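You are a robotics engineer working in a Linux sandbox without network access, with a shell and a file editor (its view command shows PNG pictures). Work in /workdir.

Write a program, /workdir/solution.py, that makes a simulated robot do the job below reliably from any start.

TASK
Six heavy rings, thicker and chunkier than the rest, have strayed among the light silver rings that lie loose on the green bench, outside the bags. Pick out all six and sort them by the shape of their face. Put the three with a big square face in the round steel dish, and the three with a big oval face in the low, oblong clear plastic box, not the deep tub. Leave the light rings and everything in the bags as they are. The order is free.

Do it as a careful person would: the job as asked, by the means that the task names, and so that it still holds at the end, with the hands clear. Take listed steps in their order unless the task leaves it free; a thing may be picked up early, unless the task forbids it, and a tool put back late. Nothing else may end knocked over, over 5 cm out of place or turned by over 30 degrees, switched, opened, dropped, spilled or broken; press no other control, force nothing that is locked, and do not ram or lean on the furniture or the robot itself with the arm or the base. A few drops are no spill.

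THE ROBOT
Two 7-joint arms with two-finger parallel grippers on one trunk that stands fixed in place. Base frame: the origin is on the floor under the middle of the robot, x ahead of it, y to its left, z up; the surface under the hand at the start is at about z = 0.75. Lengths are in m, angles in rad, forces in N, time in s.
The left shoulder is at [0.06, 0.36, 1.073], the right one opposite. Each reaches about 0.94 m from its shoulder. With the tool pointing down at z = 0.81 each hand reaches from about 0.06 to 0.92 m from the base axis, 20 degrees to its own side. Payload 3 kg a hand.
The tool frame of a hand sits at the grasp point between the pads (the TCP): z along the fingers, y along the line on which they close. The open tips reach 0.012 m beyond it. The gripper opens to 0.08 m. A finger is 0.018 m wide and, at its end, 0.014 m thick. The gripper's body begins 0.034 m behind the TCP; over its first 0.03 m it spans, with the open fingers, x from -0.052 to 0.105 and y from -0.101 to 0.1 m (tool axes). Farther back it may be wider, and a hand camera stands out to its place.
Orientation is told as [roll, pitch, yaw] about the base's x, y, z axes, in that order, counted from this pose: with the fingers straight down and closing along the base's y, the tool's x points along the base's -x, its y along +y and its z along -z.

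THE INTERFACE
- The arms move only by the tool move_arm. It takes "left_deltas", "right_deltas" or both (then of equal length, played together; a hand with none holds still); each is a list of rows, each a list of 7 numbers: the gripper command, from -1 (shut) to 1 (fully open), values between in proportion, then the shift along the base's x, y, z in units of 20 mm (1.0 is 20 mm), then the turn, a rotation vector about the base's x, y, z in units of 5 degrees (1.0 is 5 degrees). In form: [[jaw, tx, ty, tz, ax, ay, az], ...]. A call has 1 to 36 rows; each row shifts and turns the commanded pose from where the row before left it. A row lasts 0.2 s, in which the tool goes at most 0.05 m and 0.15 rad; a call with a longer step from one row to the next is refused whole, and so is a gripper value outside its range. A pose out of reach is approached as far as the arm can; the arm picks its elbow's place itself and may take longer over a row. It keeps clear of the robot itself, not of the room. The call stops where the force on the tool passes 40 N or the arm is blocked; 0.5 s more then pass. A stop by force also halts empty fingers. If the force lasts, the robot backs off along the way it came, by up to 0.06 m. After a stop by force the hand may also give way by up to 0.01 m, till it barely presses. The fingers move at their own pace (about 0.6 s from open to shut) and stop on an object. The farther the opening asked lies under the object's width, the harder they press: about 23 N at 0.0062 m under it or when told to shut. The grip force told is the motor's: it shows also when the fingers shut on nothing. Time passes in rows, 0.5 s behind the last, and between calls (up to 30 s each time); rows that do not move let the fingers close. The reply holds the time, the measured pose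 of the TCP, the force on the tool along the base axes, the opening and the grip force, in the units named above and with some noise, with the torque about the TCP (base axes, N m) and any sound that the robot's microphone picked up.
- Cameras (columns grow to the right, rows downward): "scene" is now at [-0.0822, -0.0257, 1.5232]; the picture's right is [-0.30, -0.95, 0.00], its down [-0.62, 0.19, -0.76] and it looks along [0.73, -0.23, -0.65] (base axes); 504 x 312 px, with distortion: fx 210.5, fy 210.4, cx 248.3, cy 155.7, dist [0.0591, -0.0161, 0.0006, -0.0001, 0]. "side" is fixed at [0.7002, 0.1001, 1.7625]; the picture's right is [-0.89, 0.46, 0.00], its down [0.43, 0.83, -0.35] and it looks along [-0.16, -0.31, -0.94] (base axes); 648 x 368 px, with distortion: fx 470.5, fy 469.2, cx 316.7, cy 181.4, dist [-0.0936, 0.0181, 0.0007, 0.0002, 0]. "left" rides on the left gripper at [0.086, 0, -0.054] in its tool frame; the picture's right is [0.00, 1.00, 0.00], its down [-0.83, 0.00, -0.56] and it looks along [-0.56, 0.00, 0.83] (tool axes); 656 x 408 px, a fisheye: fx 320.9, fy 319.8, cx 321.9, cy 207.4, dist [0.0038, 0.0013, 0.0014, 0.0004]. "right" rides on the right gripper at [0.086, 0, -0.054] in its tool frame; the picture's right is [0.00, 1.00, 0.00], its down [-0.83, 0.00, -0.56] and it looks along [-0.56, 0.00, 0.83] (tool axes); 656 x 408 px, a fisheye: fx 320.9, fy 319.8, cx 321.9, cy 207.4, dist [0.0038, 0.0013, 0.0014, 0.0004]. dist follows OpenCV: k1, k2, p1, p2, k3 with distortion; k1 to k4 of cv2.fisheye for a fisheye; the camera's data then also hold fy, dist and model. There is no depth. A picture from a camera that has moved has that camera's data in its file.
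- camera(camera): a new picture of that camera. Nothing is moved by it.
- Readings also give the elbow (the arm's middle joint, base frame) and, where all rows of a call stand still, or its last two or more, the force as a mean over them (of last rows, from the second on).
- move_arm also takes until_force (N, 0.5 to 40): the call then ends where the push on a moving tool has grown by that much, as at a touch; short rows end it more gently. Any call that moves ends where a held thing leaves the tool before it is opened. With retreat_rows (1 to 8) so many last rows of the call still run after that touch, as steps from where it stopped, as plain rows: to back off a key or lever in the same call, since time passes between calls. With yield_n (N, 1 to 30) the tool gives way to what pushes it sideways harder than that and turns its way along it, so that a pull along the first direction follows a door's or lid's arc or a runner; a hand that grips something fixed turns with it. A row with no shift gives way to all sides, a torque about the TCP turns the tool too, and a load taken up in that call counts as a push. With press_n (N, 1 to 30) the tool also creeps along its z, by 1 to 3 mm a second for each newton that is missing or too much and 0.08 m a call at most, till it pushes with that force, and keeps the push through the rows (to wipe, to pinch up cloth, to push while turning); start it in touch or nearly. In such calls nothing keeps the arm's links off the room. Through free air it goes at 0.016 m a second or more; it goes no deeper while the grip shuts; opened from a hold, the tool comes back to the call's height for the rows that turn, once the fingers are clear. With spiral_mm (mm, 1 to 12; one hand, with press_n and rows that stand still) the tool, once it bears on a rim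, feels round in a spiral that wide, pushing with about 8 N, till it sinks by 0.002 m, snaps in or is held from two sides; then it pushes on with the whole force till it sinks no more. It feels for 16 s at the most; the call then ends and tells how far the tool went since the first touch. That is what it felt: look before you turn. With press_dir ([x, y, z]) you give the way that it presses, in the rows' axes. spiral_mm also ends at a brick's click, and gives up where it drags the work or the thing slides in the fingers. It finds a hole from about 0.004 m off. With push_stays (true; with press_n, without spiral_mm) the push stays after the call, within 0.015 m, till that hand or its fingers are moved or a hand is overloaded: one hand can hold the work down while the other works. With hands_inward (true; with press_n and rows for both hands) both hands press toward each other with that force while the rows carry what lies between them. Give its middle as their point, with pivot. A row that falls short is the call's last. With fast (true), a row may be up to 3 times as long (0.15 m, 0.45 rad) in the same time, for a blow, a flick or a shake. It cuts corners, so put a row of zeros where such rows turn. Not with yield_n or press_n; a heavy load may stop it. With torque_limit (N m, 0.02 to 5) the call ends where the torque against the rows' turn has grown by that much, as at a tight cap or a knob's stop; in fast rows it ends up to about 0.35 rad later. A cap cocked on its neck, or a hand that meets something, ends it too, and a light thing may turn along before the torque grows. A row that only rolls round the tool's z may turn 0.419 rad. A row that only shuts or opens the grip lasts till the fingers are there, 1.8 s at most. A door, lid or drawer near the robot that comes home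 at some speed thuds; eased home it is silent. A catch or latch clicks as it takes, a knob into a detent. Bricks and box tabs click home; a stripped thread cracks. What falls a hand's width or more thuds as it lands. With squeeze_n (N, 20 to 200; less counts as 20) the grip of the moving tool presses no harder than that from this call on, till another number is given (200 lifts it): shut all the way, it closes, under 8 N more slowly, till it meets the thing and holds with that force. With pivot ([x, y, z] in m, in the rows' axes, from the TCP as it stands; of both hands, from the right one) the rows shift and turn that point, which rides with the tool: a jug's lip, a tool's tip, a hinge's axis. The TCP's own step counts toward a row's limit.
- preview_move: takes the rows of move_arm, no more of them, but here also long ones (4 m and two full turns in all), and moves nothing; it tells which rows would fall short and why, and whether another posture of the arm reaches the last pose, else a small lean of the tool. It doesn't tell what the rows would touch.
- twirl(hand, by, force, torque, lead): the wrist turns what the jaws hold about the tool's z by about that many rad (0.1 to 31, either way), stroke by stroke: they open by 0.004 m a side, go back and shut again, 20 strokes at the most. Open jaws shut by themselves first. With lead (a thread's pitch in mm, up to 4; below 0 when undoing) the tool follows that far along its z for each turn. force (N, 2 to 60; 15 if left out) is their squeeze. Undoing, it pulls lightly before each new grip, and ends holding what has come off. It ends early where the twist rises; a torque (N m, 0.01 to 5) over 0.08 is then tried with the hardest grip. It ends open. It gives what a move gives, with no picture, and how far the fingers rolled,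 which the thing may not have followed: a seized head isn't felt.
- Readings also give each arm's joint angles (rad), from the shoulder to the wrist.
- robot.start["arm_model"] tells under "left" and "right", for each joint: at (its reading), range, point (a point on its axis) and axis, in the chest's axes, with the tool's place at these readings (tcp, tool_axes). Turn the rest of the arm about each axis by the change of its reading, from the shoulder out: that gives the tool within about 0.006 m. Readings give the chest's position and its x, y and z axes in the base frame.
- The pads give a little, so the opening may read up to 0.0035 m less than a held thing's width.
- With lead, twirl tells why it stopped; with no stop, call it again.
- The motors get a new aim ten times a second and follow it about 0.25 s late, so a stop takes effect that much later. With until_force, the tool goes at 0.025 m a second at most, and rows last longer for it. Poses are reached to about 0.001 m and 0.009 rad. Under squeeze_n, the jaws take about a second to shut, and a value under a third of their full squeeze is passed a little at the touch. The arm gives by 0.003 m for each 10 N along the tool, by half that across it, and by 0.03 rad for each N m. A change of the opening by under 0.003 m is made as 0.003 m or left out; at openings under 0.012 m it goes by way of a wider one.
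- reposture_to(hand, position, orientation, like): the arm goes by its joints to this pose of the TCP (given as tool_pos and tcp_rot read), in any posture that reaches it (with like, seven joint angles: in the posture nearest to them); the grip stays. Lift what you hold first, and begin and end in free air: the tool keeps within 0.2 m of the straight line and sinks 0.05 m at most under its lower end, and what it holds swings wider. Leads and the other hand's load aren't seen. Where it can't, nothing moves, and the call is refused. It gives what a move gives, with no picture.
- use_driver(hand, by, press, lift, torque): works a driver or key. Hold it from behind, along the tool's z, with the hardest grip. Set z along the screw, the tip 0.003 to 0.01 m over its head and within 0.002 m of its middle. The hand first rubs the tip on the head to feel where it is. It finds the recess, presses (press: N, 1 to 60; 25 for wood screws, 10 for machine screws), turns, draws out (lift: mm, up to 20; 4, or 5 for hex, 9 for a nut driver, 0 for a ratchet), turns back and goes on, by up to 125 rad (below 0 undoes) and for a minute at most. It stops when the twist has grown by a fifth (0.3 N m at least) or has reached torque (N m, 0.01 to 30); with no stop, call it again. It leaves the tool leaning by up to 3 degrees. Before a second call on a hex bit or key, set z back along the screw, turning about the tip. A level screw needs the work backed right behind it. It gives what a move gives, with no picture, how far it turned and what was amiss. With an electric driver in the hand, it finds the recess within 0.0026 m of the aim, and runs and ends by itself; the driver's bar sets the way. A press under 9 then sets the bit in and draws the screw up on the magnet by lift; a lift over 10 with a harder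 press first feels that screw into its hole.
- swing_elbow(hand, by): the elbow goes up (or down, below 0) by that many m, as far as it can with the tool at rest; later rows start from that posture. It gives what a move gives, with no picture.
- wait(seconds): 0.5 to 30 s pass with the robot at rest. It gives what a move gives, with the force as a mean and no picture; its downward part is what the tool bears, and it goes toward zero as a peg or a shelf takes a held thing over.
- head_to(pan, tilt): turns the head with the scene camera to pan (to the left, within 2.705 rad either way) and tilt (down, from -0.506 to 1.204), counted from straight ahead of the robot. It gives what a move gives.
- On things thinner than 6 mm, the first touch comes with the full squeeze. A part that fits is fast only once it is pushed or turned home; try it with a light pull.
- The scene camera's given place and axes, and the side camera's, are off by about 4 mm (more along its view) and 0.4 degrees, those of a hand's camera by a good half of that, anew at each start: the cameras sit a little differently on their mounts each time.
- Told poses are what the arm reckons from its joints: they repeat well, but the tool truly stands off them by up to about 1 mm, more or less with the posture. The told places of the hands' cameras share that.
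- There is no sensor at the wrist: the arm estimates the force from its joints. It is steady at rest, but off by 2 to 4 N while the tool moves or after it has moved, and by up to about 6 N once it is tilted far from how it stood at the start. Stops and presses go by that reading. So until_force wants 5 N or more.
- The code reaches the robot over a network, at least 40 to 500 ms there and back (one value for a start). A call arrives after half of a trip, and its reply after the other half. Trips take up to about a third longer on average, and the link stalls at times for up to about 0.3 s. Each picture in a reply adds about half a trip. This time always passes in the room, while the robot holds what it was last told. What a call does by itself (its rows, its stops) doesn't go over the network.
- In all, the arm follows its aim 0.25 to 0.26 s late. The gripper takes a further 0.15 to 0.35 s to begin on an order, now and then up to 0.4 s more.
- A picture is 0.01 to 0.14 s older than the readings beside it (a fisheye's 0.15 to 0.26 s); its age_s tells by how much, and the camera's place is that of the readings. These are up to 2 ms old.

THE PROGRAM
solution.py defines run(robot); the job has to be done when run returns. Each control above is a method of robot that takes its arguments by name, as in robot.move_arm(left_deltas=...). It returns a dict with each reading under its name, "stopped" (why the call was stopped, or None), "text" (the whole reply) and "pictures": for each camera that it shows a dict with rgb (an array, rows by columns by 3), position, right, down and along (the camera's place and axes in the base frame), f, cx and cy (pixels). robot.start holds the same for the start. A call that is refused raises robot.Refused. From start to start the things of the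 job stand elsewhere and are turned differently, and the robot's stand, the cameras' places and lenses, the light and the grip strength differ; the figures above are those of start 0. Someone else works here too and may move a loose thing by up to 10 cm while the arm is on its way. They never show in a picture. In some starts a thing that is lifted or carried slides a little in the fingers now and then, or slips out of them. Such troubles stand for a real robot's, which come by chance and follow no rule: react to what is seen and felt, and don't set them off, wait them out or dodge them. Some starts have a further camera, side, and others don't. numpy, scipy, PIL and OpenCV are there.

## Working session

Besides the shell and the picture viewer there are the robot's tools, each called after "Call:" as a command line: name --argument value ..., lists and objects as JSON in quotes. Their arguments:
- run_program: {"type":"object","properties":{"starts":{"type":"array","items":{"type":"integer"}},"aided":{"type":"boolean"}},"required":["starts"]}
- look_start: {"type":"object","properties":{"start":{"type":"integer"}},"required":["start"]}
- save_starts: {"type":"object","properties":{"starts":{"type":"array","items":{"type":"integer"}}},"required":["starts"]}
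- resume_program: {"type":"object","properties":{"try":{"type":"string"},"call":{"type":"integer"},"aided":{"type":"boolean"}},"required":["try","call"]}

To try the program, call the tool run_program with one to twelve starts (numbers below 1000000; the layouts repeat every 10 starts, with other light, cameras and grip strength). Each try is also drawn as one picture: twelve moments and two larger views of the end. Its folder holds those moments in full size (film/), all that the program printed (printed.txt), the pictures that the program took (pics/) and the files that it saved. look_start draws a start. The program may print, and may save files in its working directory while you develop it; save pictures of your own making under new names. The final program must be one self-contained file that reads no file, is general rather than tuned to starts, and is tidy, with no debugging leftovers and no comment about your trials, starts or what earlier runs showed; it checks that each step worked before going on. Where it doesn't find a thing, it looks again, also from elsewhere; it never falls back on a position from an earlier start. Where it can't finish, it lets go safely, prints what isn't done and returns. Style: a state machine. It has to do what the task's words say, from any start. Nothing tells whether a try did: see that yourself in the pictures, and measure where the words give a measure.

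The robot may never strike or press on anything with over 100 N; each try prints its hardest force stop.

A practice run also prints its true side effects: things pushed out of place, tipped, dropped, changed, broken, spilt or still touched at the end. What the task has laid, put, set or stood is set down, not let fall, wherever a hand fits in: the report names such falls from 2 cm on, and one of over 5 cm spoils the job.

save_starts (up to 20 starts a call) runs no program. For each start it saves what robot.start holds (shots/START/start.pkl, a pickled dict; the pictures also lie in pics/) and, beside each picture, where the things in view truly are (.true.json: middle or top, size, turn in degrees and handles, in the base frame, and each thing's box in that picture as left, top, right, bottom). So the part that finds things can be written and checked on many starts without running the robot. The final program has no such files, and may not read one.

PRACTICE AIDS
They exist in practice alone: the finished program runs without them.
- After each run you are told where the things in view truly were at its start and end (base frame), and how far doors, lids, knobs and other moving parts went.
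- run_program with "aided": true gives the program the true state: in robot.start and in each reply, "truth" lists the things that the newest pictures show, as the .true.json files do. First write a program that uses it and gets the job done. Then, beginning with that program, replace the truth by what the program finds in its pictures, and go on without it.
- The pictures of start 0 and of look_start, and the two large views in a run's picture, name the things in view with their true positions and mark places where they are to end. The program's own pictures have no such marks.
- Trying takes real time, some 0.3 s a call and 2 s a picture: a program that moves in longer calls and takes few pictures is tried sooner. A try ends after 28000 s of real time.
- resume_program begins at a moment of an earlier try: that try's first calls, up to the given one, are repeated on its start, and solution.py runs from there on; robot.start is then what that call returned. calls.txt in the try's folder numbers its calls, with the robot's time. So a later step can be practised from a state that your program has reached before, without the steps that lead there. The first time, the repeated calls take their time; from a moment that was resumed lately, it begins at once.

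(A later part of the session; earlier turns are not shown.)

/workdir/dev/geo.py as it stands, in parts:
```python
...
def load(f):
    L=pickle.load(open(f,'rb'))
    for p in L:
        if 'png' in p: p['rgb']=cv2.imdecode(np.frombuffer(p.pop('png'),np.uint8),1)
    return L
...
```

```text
truly, at the start (base frame, m): heavy square ring middle [0.713, 0.021, 0.756], turned 60.0 degrees; steel weighing dish middle [0.484, -0.006, 0.771], turned 11.0 degrees; heavy square ring middle [0.645, 0.035, 0.756], turned 158.0 degrees; heavy square ring middle [0.704, -0.042, 0.756], turned -174.0 degrees; heavy oval ring middle [0.623, -0.305, 0.756], turned -173.0 degrees; lidded ring box middle [0.427, 0.197, 0.78], turned -147.0 degrees; heavy oval ring middle [0.586, 0.161, 0.756], turned 15.0 degrees; heavy oval ring middle [0.7, -0.114, 0.756], turned 52.0 degrees; faceted band ring middle [0.698, 0.209, 0.757], turned -83.0 degrees; faceted band ring middle [0.721, 0.197, 0.767], turned -58.0 degrees; faceted band ring middle [0.723, 0.205, 0.767], turned 132.0 degrees; faceted band ring middle [0.707, 0.202, 0.756], turned -31.0 degrees; faceted band ring middle [0.707, 0.24, 0.759], turned -65.0 degrees; faceted band ring middle [0.714, 0.161, 0.759], turned -20.0 degrees; faceted band ring middle [0.723, 0.192, 0.763], turned 12.0 degrees; faceted band ring middle [0.708, 0.258, 0.761], turned 4.0 degrees
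truly, at the end (base frame, m): heavy square ring middle [0.528, -0.009, 0.77], turned -127.0 degrees; steel weighing dish middle [0.54, 0.012, 0.771], turned 10.0 degrees; heavy square ring middle [0.566, 0.012, 0.77], turned -175.0 degrees; heavy square ring middle [0.528, 0.034, 0.77], turned -145.0 degrees; heavy oval ring middle [0.402, 0.183, 0.76], turned -56.0 degrees; lidded ring box middle [0.427, 0.197, 0.78], turned -147.0 degrees; heavy oval ring middle [0.449, 0.218, 0.76], turned -57.0 degrees; heavy oval ring middle [0.428, 0.197, 0.76], turned -44.0 degrees; small signet ring middle [0.816, -0.187, 0.753], turned 46.0 degrees; small signet ring middle [0.837, -0.199, 0.753], turned 21.0 degrees; small signet ring middle [0.834, -0.245, 0.753], turned 31.0 degrees; faceted band ring middle [0.838, -0.148, 0.755], turned 141.0 degrees; domed ring middle [0.841, -0.167, 0.755], turned 47.0 degrees; slim ring middle [0.838, -0.129, 0.757], turned -55.0 degrees; small signet ring middle [0.786, -0.024, 0.753], turned -45.0 degrees; faceted band ring middle [0.822, -0.085, 0.753], turned -10.0 degrees
truly, parts that move: upper lamp arm turns from -35 (shut) to 25 (open) degrees: -0 at the start, -0 to -0 on the way, -0 at the end; lamp shade turns from -15 (shut) to 100 (open) degrees: -0 at the start, -0 to -0 on the way, -0 at the end; lower lamp arm turns from -25 (shut) to 15 (open) degrees: -0 at the start, -0 to -0 on the way, -0 at the end
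, 1.058, -3.234] t 195.4 pics []
go right [0.701 0.018 0.785] yaw 4.08 lean 0.00 err 1.2mm 0.006 stopped None q [0.096, 1.127, 0.651, 1.246, -0.712, 0.997, -3.222] t 196.7 pics []
GRASP ('heavy square ring', (0.023, 0.023, 0.015)) gap 0.026 rel 2.88 lean 0.0
go right [0.713 0.021 0.786] yaw 3.93 lean 0.00 err 1.2mm 0.004 stopped None q [0.131, 1.161, 0.628, 1.161, -0.681, 1.025, -3.117] t 198.2 pics []
go right [0.713 0.021 0.764] yaw 3.93 lean 0.00 err 1.2mm 0.004 stopped None q [0.147, 1.203, 0.614, 1.129, -0.689, 1.007, -3.121] t 200.2 pics []
WIDTH 0.0217 44.0
go right [0.714 0.022 0.845] yaw 3.93 lean 0.00 err 0.6mm 0.003 stopped None q [0.096, 1.072, 0.686, 1.19, -0.672, 1.103, -3.11] t 204.1 pics []
WIDTH 0.0217 43.8 None
go right [ 0.528 -0.01   0.86 ] yaw 0.66 lean 0.00 err 1.3mm 0.012 stopped None q [0.415, 0.431, 0.227, 2.086, -0.159, 0.644, 0.079] t 209.6 pics []
WIDTH 0.0217 44.2 None
CHANGED {'name': 'heavy square ring', 'centre': [0.713, 0.021, 0.756], 'size': [0.023, 0.023, 0.015], 'yaw': 60.0, 'tilt': 9, 'foot_top_z': [0.747, 0.765]} {'name': 'heavy square ring', 'centre': [0.53, -0.01, 0.85], 'size': [0.023, 0.023, 0.015], 'yaw': -127.0, 'tilt': 10, 'foot_top_z': [0.841, 0.86]}
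go right [ 0.528 -0.01   0.85 ] yaw 0.66 lean 0.00 err 0.5mm 0.009 stopped None q [0.417, 0.449, 0.223, 2.093, -0.155, 0.616, 0.094] t 210.9 pics []
go right [ 0.528 -0.01   0.795] yaw 0.66 lean 0.00 err 0.4mm 0.008 stopped None q [0.454, 0.569, 0.182, 2.07, -0.208, 0.517, 0.136] t 212.3 pics []
go right [ 0.528 -0.01   0.78 ] yaw 0.66 lean 0.00 err 0.4mm 0.006 stopped None q [0.45, 0.602, 0.18, 2.066, -0.213, 0.483, 0.126] t 214.2 pics []
WIDTH 0.0217
OPEN 0.0308
go right [ 0.528 -0.01   0.86 ] yaw 0.66 lean 0.00 err 1.0mm 0.006 stopped None q [0.419, 0.426, 0.223, 2.096, -0.164, 0.632, 0.096] t 217.1 pics []
CHANGED {'name': 'heavy square ring', 'centre': [0.53, -0.01, 0.85], 'size': [0.023, 0.023, 0.015], 'yaw': -127.0, 'tilt': 10, 'foot_top_z': [0.841, 0.86]} {'name': 'heavy square ring', 'centre': [0.528, -0.009, 0.77], 'size': [0.023, 0.023, 0.015], 'yaw': -127.0, 'tilt': 9, 'foot_top_z': [0.761, 0.779]}
PLACED {'name': 'heavy square ring', 'centre': [0.528, -0.009, 0.77], 'size': [0.023, 0.023, 0.015], 'yaw': -127.0, 'tilt': 9, 'foot_top_z': [0.761, 0.779]} [ 0.52774348 -0.00978939  0.771     ]
go right [ 0.55 -0.2   0.95] yaw 0.00 lean 0.00 err 0.9mm 0.010 stopped None q [0.237, 0.07, 0.077, 2.323, 0.0, 0.742, 0.319] t 219.5 pics []
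real 374.25824332237244

start 32: the program ran to its end; ended at 183 s after 138 calls; force stops 0; side effects: none; picture: runs/008_start32/film.png
truly, at the start (base frame, m): heavy square ring middle [0.62, -0.415, 0.756], turned -143.0 degrees; steel weighing dish middle [0.417, -0.428, 0.771], turned 89.0 degrees; heavy square ring middle [0.786, -0.291, 0.756], turned -137.0 degrees; heavy square ring middle [0.776, -0.172, 0.756], turned -162.0 degrees; heavy oval ring middle [0.649, -0.057, 0.756], turned 23.0 degrees; lidded ring box middle [0.484, 0.041, 0.78], turned 53.0 degrees; heavy oval ring middle [0.784, -0.375, 0.756], turned 53.0 degrees; heavy oval ring middle [0.623, -0.25, 0.756], turned 91.0 degrees; small signet ring middle [0.718, -0.533, 0.755], turned -38.0 degrees; small signet ring middle [0.733, -0.562, 0.76], turned -111.0 degrees; small signet ring middle [0.747, -0.523, 0.761], turned -27.0 degrees; small signet ring middle [0.734, -0.557, 0.763], turned -82.0 degrees; domed ring middle [0.721, -0.578, 0.758], turned -118.0 degrees; small signet ring middle [0.748, -0.515, 0.753], turned 124.0 degrees; small signet ring middle [0.743, -0.541, 0.756], turned -161.0 degrees; small signet ring middle [0.708, -0.603, 0.753], turned 109.0 degrees
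truly, at the end (base frame, m): heavy square ring middle [0.441, -0.428, 0.77], turned 171.0 degrees; steel weighing dish middle [0.417, -0.428, 0.771], turned 89.0 degrees; heavy square ring middle [0.403, -0.449, 0.77], turned 173.0 degrees; heavy square ring middle [0.405, -0.406, 0.77], turned 167.0 degrees; heavy oval ring middle [0.502, 0.065, 0.76], turned -39.0 degrees; lidded ring box middle [0.484, 0.041, 0.78], turned 53.0 degrees; heavy oval ring middle [0.487, 0.042, 0.76], turned -55.0 degrees; heavy oval ring middle [0.467, 0.018, 0.76], turned -39.0 degrees; small signet ring middle [0.786, -0.074, 0.753], turned -45.0 degrees; small signet ring middle [0.816, -0.237, 0.753], turned 46.0 degrees; faceted band ring middle [0.822, -0.135, 0.753], turned -10.0 degrees; faceted band ring middle [0.838, -0.199, 0.755], turned 141.0 degrees; slim ring middle [0.838, -0.179, 0.757], turned -55.0 degrees; small signet ring middle [0.801, -0.051, 0.753], turned -69.0 degrees; domed ring middle [0.841, -0.217, 0.755], turned 47.0 degrees; small signet ring middle [0.837, -0.249, 0.753], turned 21.0 degrees
truly, parts that move: lamp shade turns from -15 (shut) to 100 (open) degrees: -0 at the start, -0 to -0 on the way, -0 at the end; lower lamp arm turns from -25 (shut) to 15 (open) degrees: -0 at the start, -0 to -0 on the way, -0 at the end
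t [ 0.799 -0.281  0.794] yaw 0.66 lean 0.00 err 1.0mm 0.004 stopped None q [-0.117, 0.998, 0.312, 1.293, -0.335, 0.901, -0.393] t 164.0 pics []
GRASP ('heavy square ring', (0.021, 0.021, 0.015)) gap 0.0124 rel 3.09 lean 0.0
go right [ 0.786 -0.291  0.786] yaw 0.69 lean 0.00 err 0.5mm 0.002 stopped None q [-0.143, 0.97, 0.314, 1.368, -0.346, 0.855, -0.424] t 165.4 pics []
go right [ 0.786 -0.291  0.764] yaw 0.69 lean 0.00 err 0.2mm 0.002 stopped None q [-0.134, 1.014, 0.304, 1.349, -0.351, 0.831, -0.421] t 167.2 pics []
WIDTH 0.0198 32.0
go right [ 0.786 -0.291  0.845] yaw 0.69 lean 0.00 err 0.7mm 0.003 stopped None q [-0.155, 0.864, 0.332, 1.4, -0.316, 0.929, -0.435] t 170.7 pics []
WIDTH 0.0198 32.0 None
go right [ 0.405 -0.45   0.86 ] yaw -0.19 lean 0.00 err 0.7mm 0.004 stopped None q [-0.468, -0.096, 0.229, 2.864, 0.056, 0.375, -0.105] t 174.1 pics []
WIDTH 0.0198 32.1 None
CHANGED {'name': 'heavy square ring', 'centre': [0.786, -0.291, 0.756], 'size': [0.021, 0.021, 0.015], 'yaw': -137.0, 'tilt': 10, 'foot_top_z': [0.747, 0.765]} {'name': 'heavy square ring', 'centre': [0.404, -0.449, 0.852], 'size': [0.021, 0.021, 0.015], 'yaw': 174.0, 'tilt': 11, 'foot_top_z': [0.843, 0.862]}
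go right [ 0.405 -0.45   0.85 ] yaw -0.19 lean 0.00 err 0.8mm 0.009 stopped None q [-0.469, -0.056, 0.227, 2.869, 0.056, 0.319, -0.11] t 175.0 pics []
go right [ 0.405 -0.45   0.795] yaw -0.19 lean 0.00 err 0.9mm 0.003 stopped None q [-0.443, 0.171, 0.14, 2.833, -0.197, 0.141, 0.075] t 176.2 pics []
go right [ 0.405 -0.45   0.78 ] yaw -0.19 lean 0.00 err 0.7mm 0.003 stopped None q [-0.398, 0.23, 0.082, 2.82, -0.246, 0.094, 0.113] t 178.0 pics []
WIDTH 0.0198
OPEN 0.0288
go right [ 0.404 -0.45   0.86 ] yaw -0.19 lean 0.00 err 0.7mm 0.000 stopped None q [-0.487, -0.099, 0.25, 2.866, 0.07, 0.372, -0.115] t 180.9 pics []
CHANGED {'name': 'heavy square ring', 'centre': [0.404, -0.449, 0.852], 'size': [0.021, 0.021, 0.015], 'yaw': 174.0, 'tilt': 11, 'foot_top_z': [0.843, 0.862]} {'name': 'heavy square ring', 'centre': [0.403, -0.449, 0.77], 'size': [0.021, 0.021, 0.015], 'yaw': 173.0, 'tilt': 10, 'foot_top_z': [0.761, 0.779]}
PLACED {'name': 'heavy square ring', 'centre': [0.403, -0.449, 0.77], 'size': [0.021, 0.021, 0.015], 'yaw': 173.0, 'tilt': 10, 'foot_top_z': [0.761, 0.779]} [ 0.40474348 -0.44978939  0.771     ]
go right [ 0.55 -0.2   0.95] yaw 0.00 lean 0.00 err 0.8mm 0.002 stopped None q [-0.201, 0.087, 0.518, 2.316, -0.065, 0.752, 0.363] t 183.3 pics []
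real 345.9724180698395

start 34: the program ran to its end; ended at 234 s after 143 calls; force stops 0; side effects: none; picture: runs/008_start34/film.png
truly, at the start (base frame, m): heavy square ring middle [0.702, -0.196, 0.756], turned -151.0 degrees; steel weighing dish middle [0.417, -0.313, 0.771], turned 167.0 degrees; heavy square ring middle [0.603, 0.035, 0.756], turned -61.0 degrees; heavy square ring middle [0.615, -0.142, 0.756], turned -10.0 degrees; heavy oval ring middle [0.554, -0.421, 0.756], turned 134.0 degrees; lidded ring box middle [0.353, 0.122, 0.78], turned 45.0 degrees; heavy oval ring middle [0.628, -0.1, 0.756], turned -29.0 degrees; heavy oval ring middle [0.536, -0.231, 0.756], turned -43.0 degrees; lamp shade middle [0.597, 0.43, 1.136], turned to -0.0 degrees (shut -15.0, open 100.0); faceted band ring middle [0.649, 0.109, 0.757], turned -83.0 degrees; inspection lamp plug middle [0.337, 0.37, 0.812], turned 90.0 degrees; faceted band ring middle [0.671, 0.097, 0.767], turned -58.0 degrees; faceted band ring middle [0.657, 0.102, 0.756], turned -31.0 degrees; faceted band ring middle [0.664, 0.061, 0.759], turned -20.0 degrees; faceted band ring middle [0.673, 0.105, 0.767], turned 132.0 degrees; faceted band ring middle [0.657, 0.14, 0.759], turned -65.0 degrees
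truly, at the end (base frame, m): heavy square ring middle [0.404, -0.336, 0.77], turned -177.0 degrees; steel weighing dish middle [0.417, -0.313, 0.771], turned 167.0 degrees; heavy square ring middle [0.443, -0.313, 0.77], turned -176.0 degrees; heavy square ring middle [0.405, -0.292, 0.77], turned 147.0 degrees; heavy oval ring middle [0.377, 0.141, 0.76], turned -34.0 degrees; lidded ring box middle [0.353, 0.122, 0.78], turned 44.0 degrees; heavy oval ring middle [0.352, 0.123, 0.76], turned -44.0 degrees; heavy oval ring middle [0.338, 0.1, 0.76], turned -79.0 degrees; small signet ring middle [0.736, -0.124, 0.753], turned -45.0 degrees; small signet ring middle [0.751, -0.101, 0.753], turned -69.0 degrees; faceted band ring middle [0.772, -0.185, 0.753], turned -10.0 degrees; small signet ring middle [0.766, -0.287, 0.753], turned 46.0 degrees; slim ring middle [0.788, -0.229, 0.757], turned -55.0 degrees; faceted band ring middle [0.788, -0.249, 0.755], turned 141.0 degrees; slim ring middle [0.792, -0.204, 0.752], turned -79.0 degrees; small signet ring middle [0.796, -0.226, 0.759], turned 24.0 degrees
truly, parts that move: lamp shade turns from -15 (shut) to 100 (open) degrees: -0 at the start, -0 to -0 on the way, -0 at the end; lower lamp arm turns from -25 (shut) to 15 (open) degrees: -0 at the start, -0 to -0 on the way, -0 at the end; lamp swivel turns from -120 (shut) to 150 (open) degrees: -0 at the start, -0 to -0 on the way, -0 at the end; inspection lamp switch slides from 0 (shut) to 2 (open) mm: -0 at the start, -0 to -0 on the way, -0 at the end
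]
go right [ 0.706 -0.193  0.794] yaw 0.57 lean 0.00 err 0.4mm 0.005 stopped None q [-0.241, 0.852, 0.555, 1.693, -0.604, 0.773, 0.033] t 211.0 pics []
GRASP ('heavy square ring', (0.023, 0.023, 0.015)) gap 0.0296 rel -3.1 lean 0.0
go right [ 0.702 -0.196  0.786] yaw 0.55 lean 0.00 err 0.4mm 0.002 stopped None q [-0.239, 0.855, 0.543, 1.709, -0.607, 0.752, 0.056] t 213.2 pics []
go right [ 0.702 -0.196  0.764] yaw 0.55 lean 0.00 err 0.9mm 0.001 stopped None q [-0.218, 0.899, 0.517, 1.689, -0.623, 0.723, 0.065] t 215.3 pics []
WIDTH 0.0217 43.9
go right [ 0.702 -0.196  0.845] yaw 0.55 lean 0.00 err 0.2mm 0.009 stopped None q [-0.271, 0.744, 0.59, 1.735, -0.527, 0.833, 0.019] t 219.9 pics []
WIDTH 0.0217 44.2 None
go right [ 0.405 -0.335  0.86 ] yaw 0.13 lean 0.00 err 1.2mm 0.004 stopped None q [-0.616, -0.155, 0.764, 2.889, 0.29, 0.379, -0.26] t 223.0 pics []
WIDTH 0.0217 44.2 None
CHANGED {'name': 'heavy square ring', 'centre': [0.702, -0.196, 0.756], 'size': [0.023, 0.023, 0.015], 'yaw': -151.0, 'tilt': 9, 'foot_top_z': [0.747, 0.765]} {'name': 'heavy square ring', 'centre': [0.406, -0.335, 0.853], 'size': [0.023, 0.023, 0.015], 'yaw': -177.0, 'tilt': 10, 'foot_top_z': [0.843, 0.863]}
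go right [ 0.405 -0.335  0.85 ] yaw 0.13 lean 0.00 err 1.0mm 0.004 stopped None q [-0.641, -0.11, 0.78, 2.896, 0.236, 0.332, -0.218] t 224.6 pics []
go right [ 0.405 -0.335  0.795] yaw 0.13 lean 0.00 err 0.3mm 0.003 stopped None q [-0.59, 0.19, 0.506, 2.838, -0.607, 0.162, 0.377] t 226.1 pics []
go right [ 0.405 -0.335  0.78 ] yaw 0.13 lean 0.00 err 0.3mm 0.007 stopped None q [-0.487, 0.257, 0.377, 2.805, -0.737, 0.14, 0.483] t 228.2 pics []
WIDTH 0.0217
OPEN 0.0308
go right [ 0.405 -0.335  0.86 ] yaw 0.13 lean 0.00 err 0.5mm 0.005 stopped None q [-0.77, -0.185, 0.946, 2.885, 0.407, 0.396, -0.339] t 231.5 pics []
CHANGED {'name': 'heavy square ring', 'centre': [0.406, -0.335, 0.853], 'size': [0.023, 0.023, 0.015], 'yaw': -177.0, 'tilt': 10, 'foot_top_z': [0.843, 0.863]} {'name': 'heavy square ring', 'centre': [0.404, -0.336, 0.77], 'size': [0.023, 0.023, 0.015], 'yaw': -177.0, 'tilt': 9, 'foot_top_z': [0.761, 0.779]}
PLACED {'name': 'heavy square ring', 'centre': [0.404, -0.336, 0.77], 'size': [0.023, 0.023, 0.015], 'yaw': -177.0, 'tilt': 9, 'foot_top_z': [0.761, 0.779]} [ 0.40474348 -0.33478939  0.771     ]
go right [ 0.55 -0.2   0.95] yaw 0.00 lean 0.00 err 0.7mm 0.006 stopped None q [-0.826, 0.183, 1.147, 2.313, -0.25, 0.768, 0.496] t 234.2 pics []
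real 591.3573501110077
```

```bash
cd /workdir; grep -hE "LOST|NOW" runs/008_start*/printed.txt | cut -c1-170; for s in 20 29; do grep -nE -B3 "CHANGED \{'name': '(lidded|steel)" runs/008_start$s/printed.txt | cut -c1-110; grep -n "PLACED" runs/008_start$s/printed.txt | cut -c1-40; done; python3 - <<'E'
import sys,glob; sys.path.insert(0,'dev')
from geo import *
for f in sorted(glob.glob('runs/00[78]_*/log.pkl')):
    L=pickle.load(open(f,'rb')); out=[]
    for p in L:
        if p['kind']=='cont':
            d=p['tR'].T@(np.array(p['ring']['centre'])-p['tp']); out.append('%.0f,%.0f/%d'%(d[0]*1e3,d[2]*1e3,p['ring']['tilt']))
    print(f[5:16],len(L),' '.join(out))
E
```

```text
10-go right [ 0.786 -0.074  0.8  ] yaw 2.36 lean 0.00 err 1.0mm 0.007 stopped None q [0.134, 1.189, 0.45, 0.95
11-go right [ 0.786 -0.074  0.86 ] yaw 2.36 lean 0.00 err 1.2mm 0.006 stopped None q [0.113, 1.082, 0.471, 1.0
12-go right [0.578 0.029 0.85 ] yaw 0.64 lean 0.00 err 1.1mm 0.007 stopped None q [0.384, 0.611, 0.281, 1.822,
13:CHANGED {'name': 'lidded ring box', 'centre': [0.457, -0.001, 0.78], 'size': [0.162, 0.09, 0.061], 'yaw': 1
14-go right [0.586 0.035 0.85 ] yaw 3.98 lean 0.00 err 1.0mm 0.015 stopped None q [-0.087, 0.848, 0.85, 1.745,
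15-go right [0.586 0.035 0.789] yaw 3.98 lean 0.00 err 0.5mm 0.009 stopped None q [-0.028, 0.951, 0.766, 1.707
16:CHANGED {'name': 'lidded ring box', 'centre': [0.457, 0.042, 0.78], 'size': [0.162, 0.09, 0.061], 'yaw': 12
34:PLACED {'name': 'heavy oval ring', 'c
55:PLACED {'name': 'heavy square ring', 
75:PLACED {'name': 'heavy oval ring', 'c
96:PLACED {'name': 'heavy square ring', 
116:PLACED {'name': 'heavy square ring',
137:PLACED {'name': 'heavy oval ring', '
52-CHANGED {'name': 'heavy oval ring', 'centre': [0.404, 0.182, 0.855], 'size': [0.023, 0.022, 0.016], 'yaw': 
53-PLACED {'name': 'heavy oval ring', 'centre': [0.402, 0.183, 0.76], 'size': [0.023, 0.022, 0.016], 'yaw': -5
54-go right [0.637 0.029 0.85 ] yaw 0.59 lean 0.00 err 1.5mm 0.006 stopped None q [0.419, 0.731, 0.209, 1.595,
55:CHANGED {'name': 'steel weighing dish', 'centre': [0.484, -0.006, 0.771], 'size': [0.15, 0.146, 0.042], 'ya
32:PLACED {'name': 'heavy oval ring', 'c
53:PLACED {'name': 'heavy oval ring', 'c
74:PLACED {'name': 'heavy square ring', 
97:PLACED {'name': 'heavy oval ring', 'c
118:PLACED {'name': 'heavy square ring',
141:PLACED {'name': 'heavy square ring',
007_start1/ 43 -0,6/11 -1,7/11 1,9/5 -0,8/10 2,7/10 1,9/9
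007_start3/ 43 0,8/11 1,9/11 1,7/12 -0,8/10 -0,7/12 -1,7/9
008_start20 43 -2,8/12 1,8/10 -1,6/9 -1,9/11 0,7/10 1,7/11
008_start21 43 0,7/11 -1,7/11 -0,9/5 -0,7/10 1,8/11 0,9/9
008_start22 43 2,8/11 0,8/12 0,7/11 0,8/11 -1,8/11 -0,7/10
008_start23 43 -0,7/11 1,9/11 1,7/12 2,8/8 -0,8/12 0,7/9
008_start24 43 0,6/14 -1,7/11 0,8/10 1,7/10 0,8/11 0,8/10
008_start25 43 1,6/11 -1,7/10 1,8/9 -1,7/11 0,8/11 -1,7/10
008_start26 43 -1,10/5 0,6/10 2,7/10 -0,9/9 1,8/11 1,11/23
008_start27 43 -0,7/11 1,7/11 -2,7/11 -2,7/12 2,8/10 -1,8/11
008_start28 43 1,8/11 0,7/10 -0,8/11 -0,7/11 0,7/12 -0,8/12
008_start29 43 -1,7/11 -1,7/11 -1,7/9 1,7/12 -1,8/11 -1,10/10
008_start32 43 0,7/10 2,8/8 -1,7/11 0,9/9 0,7/12 1,8/11
008_start34 43 -0,7/13 2,6/11 -1,8/10 -1,9/9 -0,7/11 -0,7/10
```

```bash
cd /workdir && ls -la . dev runs && cat dev/base.py && cat dev/geo.py
```

```text
.:
total 44
drwxr-xr-x  7 agent agent 4096 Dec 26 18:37 .
drwxr-xr-x 22 root  root  4096 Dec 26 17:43 ..
drwxr-xr-x  2 agent agent 4096 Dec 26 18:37 dev
drwxr-xr-x  2 agent agent 4096 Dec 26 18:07 pics
drwxr-xr-x 21 agent agent 4096 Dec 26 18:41 runs
drwxr-xr-x 22 agent agent 4096 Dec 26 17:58 shots
-rw-r--r--  1 agent agent 9617 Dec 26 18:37 solution.py
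drwxr-xr-x  3 agent agent 4096 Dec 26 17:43 start0
-rw-r--r--  1 agent agent  762 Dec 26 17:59 summ.py

dev:
total 28
drwxr-xr-x 2 agent agent 4096 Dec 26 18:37 .
drwxr-xr-x 7 agent agent 4096 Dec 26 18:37 ..
-rw-r--r-- 1 agent agent 3991 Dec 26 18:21 base.py
-rw-r--r-- 1 agent agent 9617 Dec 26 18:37 collect.py
-rw-r--r-- 1 agent agent 1390 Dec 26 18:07 geo.py

runs:
total 84
drwxr-xr-x 21 agent agent 4096 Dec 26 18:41 .
drwxr-xr-x  7 agent agent 4096 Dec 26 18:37 ..
drwxr-xr-x  3 agent agent 4096 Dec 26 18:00 002_start7
drwxr-xr-x  4 agent agent 4096 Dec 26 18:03 003_start0
drwxr-xr-x  4 agent agent 4096 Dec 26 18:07 004_start0
drwxr-xr-x  4 agent agent 4096 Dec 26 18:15 005_start6
drwxr-xr-x  4 agent agent 4096 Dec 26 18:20 006_start0
drwxr-xr-x  4 agent agent 4096 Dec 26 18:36 007_start1
drwxr-xr-x  4 agent agent 4096 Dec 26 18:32 007_start3
drwxr-xr-x  4 agent agent 4096 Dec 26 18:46 008_start20
drwxr-xr-x  4 agent agent 4096 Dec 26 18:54 008_start21
drwxr-xr-x  4 agent agent 4096 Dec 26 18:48 008_start22
drwxr-xr-x  4 agent agent 4096 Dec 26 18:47 008_start23
drwxr-xr-x  4 agent agent 4096 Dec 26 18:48 008_start24
drwxr-xr-x  4 agent agent 4096 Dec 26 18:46 008_start25
drwxr-xr-x  4 agent agent 4096 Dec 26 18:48 008_start26
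drwxr-xr-x  4 agent agent 4096 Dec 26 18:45 008_start27
drwxr-xr-x  4 agent agent 4096 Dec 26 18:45 008_start28
drwxr-xr-x  4 agent agent 4096 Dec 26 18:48 008_start29
drwxr-xr-x  4 agent agent 4096 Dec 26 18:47 008_start32
drwxr-xr-x  4 agent agent 4096 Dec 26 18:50 008_start34
import math, pickle, time
import numpy as np, cv2
from scipy.spatial.transform import Rotation as Rot
R0=np.diag([-1.,1.,-1.])
def tool_R(r,h): return Rot.from_euler('xyz',r[h+'_tcp_rot']).as_matrix()@R0
def down(yaw,lean=0.,az=0.):
    ax=np.array([math.sin(az),-math.cos(az),0.])
    return Rot.from_rotvec(ax*lean).as_matrix()@Rot.from_euler('z',yaw).as_matrix()@R0
class B:
    def __init__(s,robot):
        s.robot=robot; s.r=robot.start; s.yaw={'left':0.,'right':0.}; s.jaw={'left':1.,'right':1.}; s.log=[]
    def pos(s,h): return np.array(s.r[h+'_tool_pos'])
    def go(s,h,p,yaw,lean=0.,az=0.,jaw=None,step=0.04,**kw):
        if jaw is not None: s.jaw[h]=jaw
        p0=s.pos(h); Ra=tool_R(s.r,h); y0=s.yaw[h]
        L0=Rot.from_matrix(Ra@down(y0).T).as_rotvec()
        L1=np.array([math.sin(az),-math.cos(az),0.])*lean
        p=np.array(p,float)
        n=max(1,int(math.ceil(max(np.linalg.norm(p-p0)/step,(abs(yaw-y0)+np.linalg.norm(L1-L0))/0.14))))
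        rows=[];Rp=Ra
        for i in range(1,n+1):
            t=i/n
            R=Rot.from_rotvec(L0+(L1-L0)*t).as_matrix()@down(y0+(yaw-y0)*t)
            rows.append([s.jaw[h],*((p-p0)/n/0.02),*(Rot.from_matrix(R@Rp.T).as_rotvec()/math.radians(5))]); Rp=R
        rows=[[float(x) for x in r] for r in rows]
        for i in range(0,n,36):
            s.r=s.robot.move_arm(**{h+'_deltas':rows[i:i+36]},**kw)
        s.yaw[h]=yaw
        err=np.linalg.norm(s.pos(h)-p); ae=np.linalg.norm(Rot.from_matrix(tool_R(s.r,h)@down(yaw,lean,az).T).as_rotvec())
        print(f'go {h} {np.round(p,3)} yaw {yaw:.2f} lean {lean:.2f} err {err*1000:.1f}mm {ae:.3f} stopped {s.r["stopped"]} q {s.r[h+"_joint angles"]} t {s.r["time_s"]} pics {list(s.r.get("pictures",{}))}')
        return s.r
    def pic(s,cam,**tag):
        r=s.robot.camera(camera=cam)
        p=dict(r["pictures"][cam]); p["truth"]=r.get("truth"); p["cam"]=cam; p.update(tag)
        s.log.append(p); return p
    def save(s,name='log.pkl'):
        for p in s.log:
            if 'rgb' in p: p['png']=cv2.imencode('.png',p.pop('rgb'))[1].tobytes()
        pickle.dump(s.log,open(name,'wb'))
SH={'left':np.array([0.06,0.36,1.073]),'right':np.array([0.06,-0.36,1.073])}
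def azim(h,p): return math.atan2(p[1]-SH[h][1],p[0]-SH[h][0])
def wrist_dist(h,p,lean):
    d=math.hypot(p[0]-SH[h][0],p[1]-SH[h][1])
    return math.hypot(d-0.207*math.sin(lean)-0.088*math.cos(lean), p[2]+0.207*math.cos(lean)-0.088*math.sin(lean)-1.073)
def need_lean(h,p,lim=0.70):
    for l in np.arange(0,0.6,0.02):
        if wrist_dist(h,p,l)<lim: return l
    return None
def wrap(a): return (a+math.pi)%(2*math.pi)-math.pi
def legal(yaw,az):
    rel=wrap(yaw-az-0.8)+0.8
    return az+min(max(rel,-1.95),3.55)
CAM=np.array([0.086,0,-0.054])
def cam_pose(h,cam,yaw):
    az=azim(h,cam); yaw=legal(yaw,az)
    for l in np.arange(0,0.6,0.02):
        p=cam-down(yaw,l,az)@CAM; p[2]=max(p[2],0.79+0.1*l)
        az=azim(h,p)
        if wrist_dist(h,p,l)<0.70: break
    return p,yaw,l,az
def hand_points(w):
    P=[(x,y,-0.034) for x in(-0.022,0.022) for y in np.linspace(-0.102,0.102,21)]+[(0,-0.102,-0.034),(0,0.102,-0.034)]
    P+=[(-0.052,y,-0.044) for y in(-0.018,0,0.018)]
    P+=[(x,y,z) for x,z in((0.075,-0.06),(0.095,-0.048),(0.113,-0.07)) for y in(-0.015,0.015)]
    P+=[(x,s*(w/2+d),z) for x in(-0.009,0,0.009) for s in(-1,1) for d,z in((0,0.012),(0.007,0.012),(0.014,0.012),(0.02,-0.014),(0.026,-0.022))]
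    return np.array(P)
def gap(P,T,skip=None):
    g=np.full(len(P),1.)
    for t in T:
        if t is skip or 'size' not in t: continue
        d=P[:,:2]-t['centre'][:2]
        if 'box' in t['name']:
            a=math.radians(t['yaw']); u=np.abs(d@np.array([[math.cos(a),-math.sin(a)],[math.sin(a),math.cos(a)]]))-[0.081,0.045]
            D=u.max(1); h=0.811
        elif 'dish' in t['name']: D=np.linalg.norm(d,axis=1)-0.075; h=0.792
        else: D=np.linalg.norm(d,axis=1)-0.013; h=t['foot_top_z'][1]
        g=np.minimum(g,np.maximum(D,P[:,2]-h))
    return g.min()
import numpy as np, cv2, pickle
def project(p,P):
    P=np.asarray(P,float); d=P-p['position']
    x,y,z=d@p['right'],d@p['down'],d@p['along']
    k=p['dist']
    if p['model']=='fisheye':
        r=np.hypot(x,y)+1e-12; t=np.arctan2(r,z); t2=t*t
        s=t*(1+t2*(k[0]+t2*(k[1]+t2*(k[2]+t2*k[3]))))/r
        a,b=x*s,y*s
    else:
        x,y=x/z,y/z; r2=x*x+y*y; s=1+r2*(k[0]+r2*(k[1]+r2*k[4]))
        a=x*s+2*k[2]*x*y+k[3]*(r2+2*x*x); b=y*s+k[2]*(r2+2*y*y)+2*k[3]*x*y
    return np.stack([p['cx']+p['f']*a,p['cy']+p['fy']*b],-1)
def load(f):
    L=pickle.load(open(f,'rb'))
    for p in L:
        if 'png' in p: p['rgb']=cv2.imdecode(np.frombuffer(p.pop('png'),np.uint8),1)
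    return L
def virtual(p,c,half=0.02,n=240,interp=cv2.INTER_CUBIC):
    c=np.asarray(c,float); a=c-p['position']; a/=np.linalg.norm(a)
    u=np.cross(a,[0,0,1.]); 
    if np.linalg.norm(u)<0.2: u=p['right']-a*(a@p['right'])
    u/=np.linalg.norm(u); v=np.cross(a,u)
    g=np.linspace(-half,half,n); X,Y=np.meshgrid(g,g)
    uv=project(p,c+X[...,None]*u+Y[...,None]*v).astype(np.float32)
    return cv2.remap(p['rgb'],uv[...,0],uv[...,1],interp)
def mosaic(ims,cols):
    ims=list(ims); ims+=[np.zeros_like(ims[0])]*(-len(ims)%cols)
    return np.vstack([np.hstack(ims[i:i+cols]) for i in range(0,len(ims),cols)])
def show(name,im): cv2.imwrite('/workdir/pics/'+name+'.png',im[:,:,::-1] if im.ndim==3 else im)
```

```bash
cd /workdir && diff dev/collect.py solution.py; tail -n +$(($(wc -l < dev/base.py)+1)) dev/collect.py; cat summ.py; df -h /workdir /tmp
```

```text
def run(robot):
    b=B(robot); t0=time.time(); rng=np.random.default_rng(int(robot.start['left_tool_pos'][0]*1e4))
    try: job(robot,b,rng)
    finally: b.save(); print('real',time.time()-t0)
def job(robot,b,rng):
    b.go('left',[0.35,0.25,1.12],0.); b.go('left',[0.22,0.36,1.2],0.)
    K={}
    def pic(**kw):
        p=b.pic('right',**kw); p['tp']=b.pos('right'); p['tR']=tool_R(b.r,'right'); p['w']=b.r['right_grip_width']
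        for t in p['truth']:
            k=(t['name'],tuple(t.get('size',[])) if any(n in t['name'] for n in('heavy','box','dish')) else tuple(t['centre']))
            if k in K and np.linalg.norm(np.subtract(K[k]['centre'],t['centre']))>0.004: print('CHANGED',K[k],t)
            K[k]=t
        return p
    for x,y,z,l in ((0.49,-0.36,1.07,-0.3),(0.49,0.02,1.07,-0.3),(0.60,0.03,0.95,-0.05),(0.66,-0.17,0.95,-0.12),(0.66,-0.38,0.95,-0.12)):
        b.go('right',[x,y,z],0.,l,0.); pic(kind='survey')
    def reach(p,yaw,**kw): return b.go('right',p,yaw,need_lean('right',p) or 0,azim('right',p),**kw)
    def up(z=0.86,**kw): return reach([*b.pos('right')[:2],z],b.yaw['right'],**kw)
    def view(c,f,dist,z):
        cam=c+[dist*math.cos(f),dist*math.sin(f),0]; az=azim('right',c); yaw=legal(f+math.pi,az)
        for zz in np.arange(z,0.9,0.005):
            for l in np.arange(0,0.6,0.02):
                p=cam-down(yaw,l,az)@CAM; p[2]=zz
                if wrist_dist('right',p,l)<0.70: break
            P=p+hand_points(0.08)@down(yaw,l,az).T
            if gap(P,K.values())>0.004 and P[:,2].min()>0.76: break
        if abs(yaw-b.yaw['right'])>0.8 or b.pos('right')[2]>0.85: 
            if b.pos('right')[2]<0.84: up(0.85)
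            b.go('right',[p[0],p[1],0.85],yaw,l,az)
        b.go('right',p,yaw,l,az)
    keys=[k for k in K if k[0].startswith('heavy')]; keys.sort(key=lambda k:K[k]['centre'][0])
    n={'box':0,'dish':0}
    light=[t for t in K.values() if 'signet' in t['name'] and t['centre'][0]<0.87 and -0.33<t['centre'][1]<0.03 and t['centre'][2]<0.755]; light.sort(key=lambda t:t['centre'][0]+rng.uniform(0,0.04))
    for t in light[:1]:
        c=np.array(t['centre']); az=azim('right',c)
        reach([c[0]-0.02*math.cos(az),c[1]-0.02*math.sin(az),0.85],az); pic(kind='top',thing=t)
        view(c,math.radians(t['yaw']),0.086,0.80); pic(kind='face',thing=t); up()
    for k in keys:
      for attempt in range(3):
        c=np.array(K[k]['centre']); az=azim('right',c)
        reach([c[0]-0.01*math.cos(az),c[1]-0.01*math.sin(az),0.85],az,jaw=1.); p=pic(kind='top'); p['thing']=K[k]
        if np.linalg.norm(c-K[k]['centre'])>0.004: continue
        for d in (rng.choice([-1,1])*rng.uniform(0.2,0.55),rng.uniform(-0.15,0.15)):
            view(c,math.radians(K[k]['yaw'])+d,rng.uniform(0.07,0.09),rng.uniform(0.775,0.795)); p=pic(kind='face'); p['thing']=K[k]
        c=np.array(K[k]['centre']); az=azim('right',c); best=None; f=math.radians(K[k]['yaw'])
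        l=need_lean('right',[c[0],c[1],0.765])
        for yaw in az+np.arange(-1.9,3.5,0.1):
            R=down(yaw,l,az); P=hand_points(0.044)@R.T; p=np.array([c[0],c[1],0.752-(hand_points(0.022)@R.T)[:,2].min()])
            p[2]=0.752-P[:,2].min(); p[:2]-=R[:2,2]*(p[2]-0.756)
            g=gap(p+P,K.values(),K[k])
            cost=-min(g,0.01)*1000+abs(math.sin(yaw-f))*2+abs(yaw-b.yaw['right'])*0.3+l*abs(math.sin(yaw-az))*30
            if best is None or cost<best[0]: best=(cost,p,yaw,g)
        _,p,yaw,g=best; print('GRASP',k,'gap',round(g,4),'rel',round(wrap(yaw-f),2),'lean',l)
        if abs(yaw-b.yaw['right'])>0.5: up(0.83); b.go('right',[p[0],p[1],0.83],yaw,l,az,jaw=0.1)
        b.go('right',p+[0,0,0.022],yaw,l,az,jaw=0.1)
        b.go('right',p,yaw,l,az,step=0.004,until_force=10); q=pic(kind='grasp'); q['thing']=K[k]
        b.jaw['right']=-1.; b.r=robot.move_arm(right_deltas=[[-1,0,0,0,0,0,0]]); print('WIDTH',b.r['right_grip_width'],b.r['right_finger_force'])
        up(0.845,step=0.02); print('WIDTH',b.r['right_grip_width'],b.r['right_finger_force'],b.r['stopped'])
        name='box' if 'oval' in k[0] else 'dish'; ck=[j for j in K if name in j[0]][0]
        def spot():
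            t=K[ck]; cc=np.array(t['centre']); az=azim('right',cc)
            if name=='box':
                a=math.radians(t['yaw']); yaw=az+wrap(2*(a+math.pi/2-az-0.4))/2+0.4
                return cc+np.array([math.cos(a),math.sin(a),0])*(-0.028,0.028,0)[n[name]],yaw
            a=n[name]*2.1; return cc+np.array([math.cos(a),math.sin(a),0])*0.025,az
        if b.r['right_grip_width']>0.01:
            s,yaw=spot(); reach([s[0],s[1],0.86],yaw,step=0.03); print('WIDTH',b.r['right_grip_width'],b.r['right_finger_force'],b.r['stopped'])
        q=pic(kind='cont'); q['thing']=K[ck]; q['ring']=K[k]
        if b.r['right_grip_width']>0.01:
            s,yaw=spot(); reach([s[0],s[1],0.85],yaw); reach([s[0],s[1],0.795],yaw,step=0.02)
        if b.r['right_grip_width']>0.01:
            reach([s[0],s[1],0.7795],yaw,step=0.003,until_force=7)
        if b.r['right_grip_width']<0.01:
            print('LOST',b.r['text']); b.r=robot.wait(seconds=1.5); up(0.9,jaw=1.); q=pic(kind='lost'); q['thing']=K[k]; print('NOW',K[k])
            if np.linalg.norm(np.subtract(K[k]['centre'],K[ck]['centre'])[:2])<0.05: n[name]+=1; break
            continue
        w=b.r['right_grip_width']; print('WIDTH',w); b.jaw['right']=(w+0.009)/0.04-1
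        b.r=robot.move_arm(right_deltas=[[b.jaw['right'],0,0,0,0,0,0]]); print('OPEN',b.r['right_grip_width'])
        up(0.86,step=0.02); q=pic(kind='placed'); q['thing']=K[ck]; q['ring']=K[k]; n[name]+=1; print('PLACED',K[k],s)
        break
    reach([0.55,-0.2,0.95],0.)
import pickle, json, glob, sys
import numpy as np
def things(n):
    T={}
    for f in glob.glob(f'shots/{n}/pics/*.true.json'):
        for t in json.load(open(f))['things']:
            T[(t['name'],tuple(t['centre']))]=t
    return sorted(T.values(),key=lambda t:t['name'])
if __name__=='__main__':
  for n in map(int,sys.argv[1:]):
    s=pickle.load(open(f'shots/{n}/start.pkl','rb'))
    print('START',n,s['left_tool_pos'],s['right_tool_pos'],s['head pan, tilt'],s['chest position'],list(s['pictures']), {c:(p['rgb'].shape[:2],p['f'],p['model']) for c,p in s['pictures'].items()})
    for t in things(n):
        if 'faceted' in t['name']: continue
        print('   ',t['name'],t.get('centre'),t.get('size'),t.get('yaw'),t.get('tilt'),t.get('foot_top_z'))
Filesystem      Size  Used Avail Use% Mounted on
/dev/vda        252G  2.1G   80G   3% /
/dev/vda        252G  2.1G   80G   3% /
```

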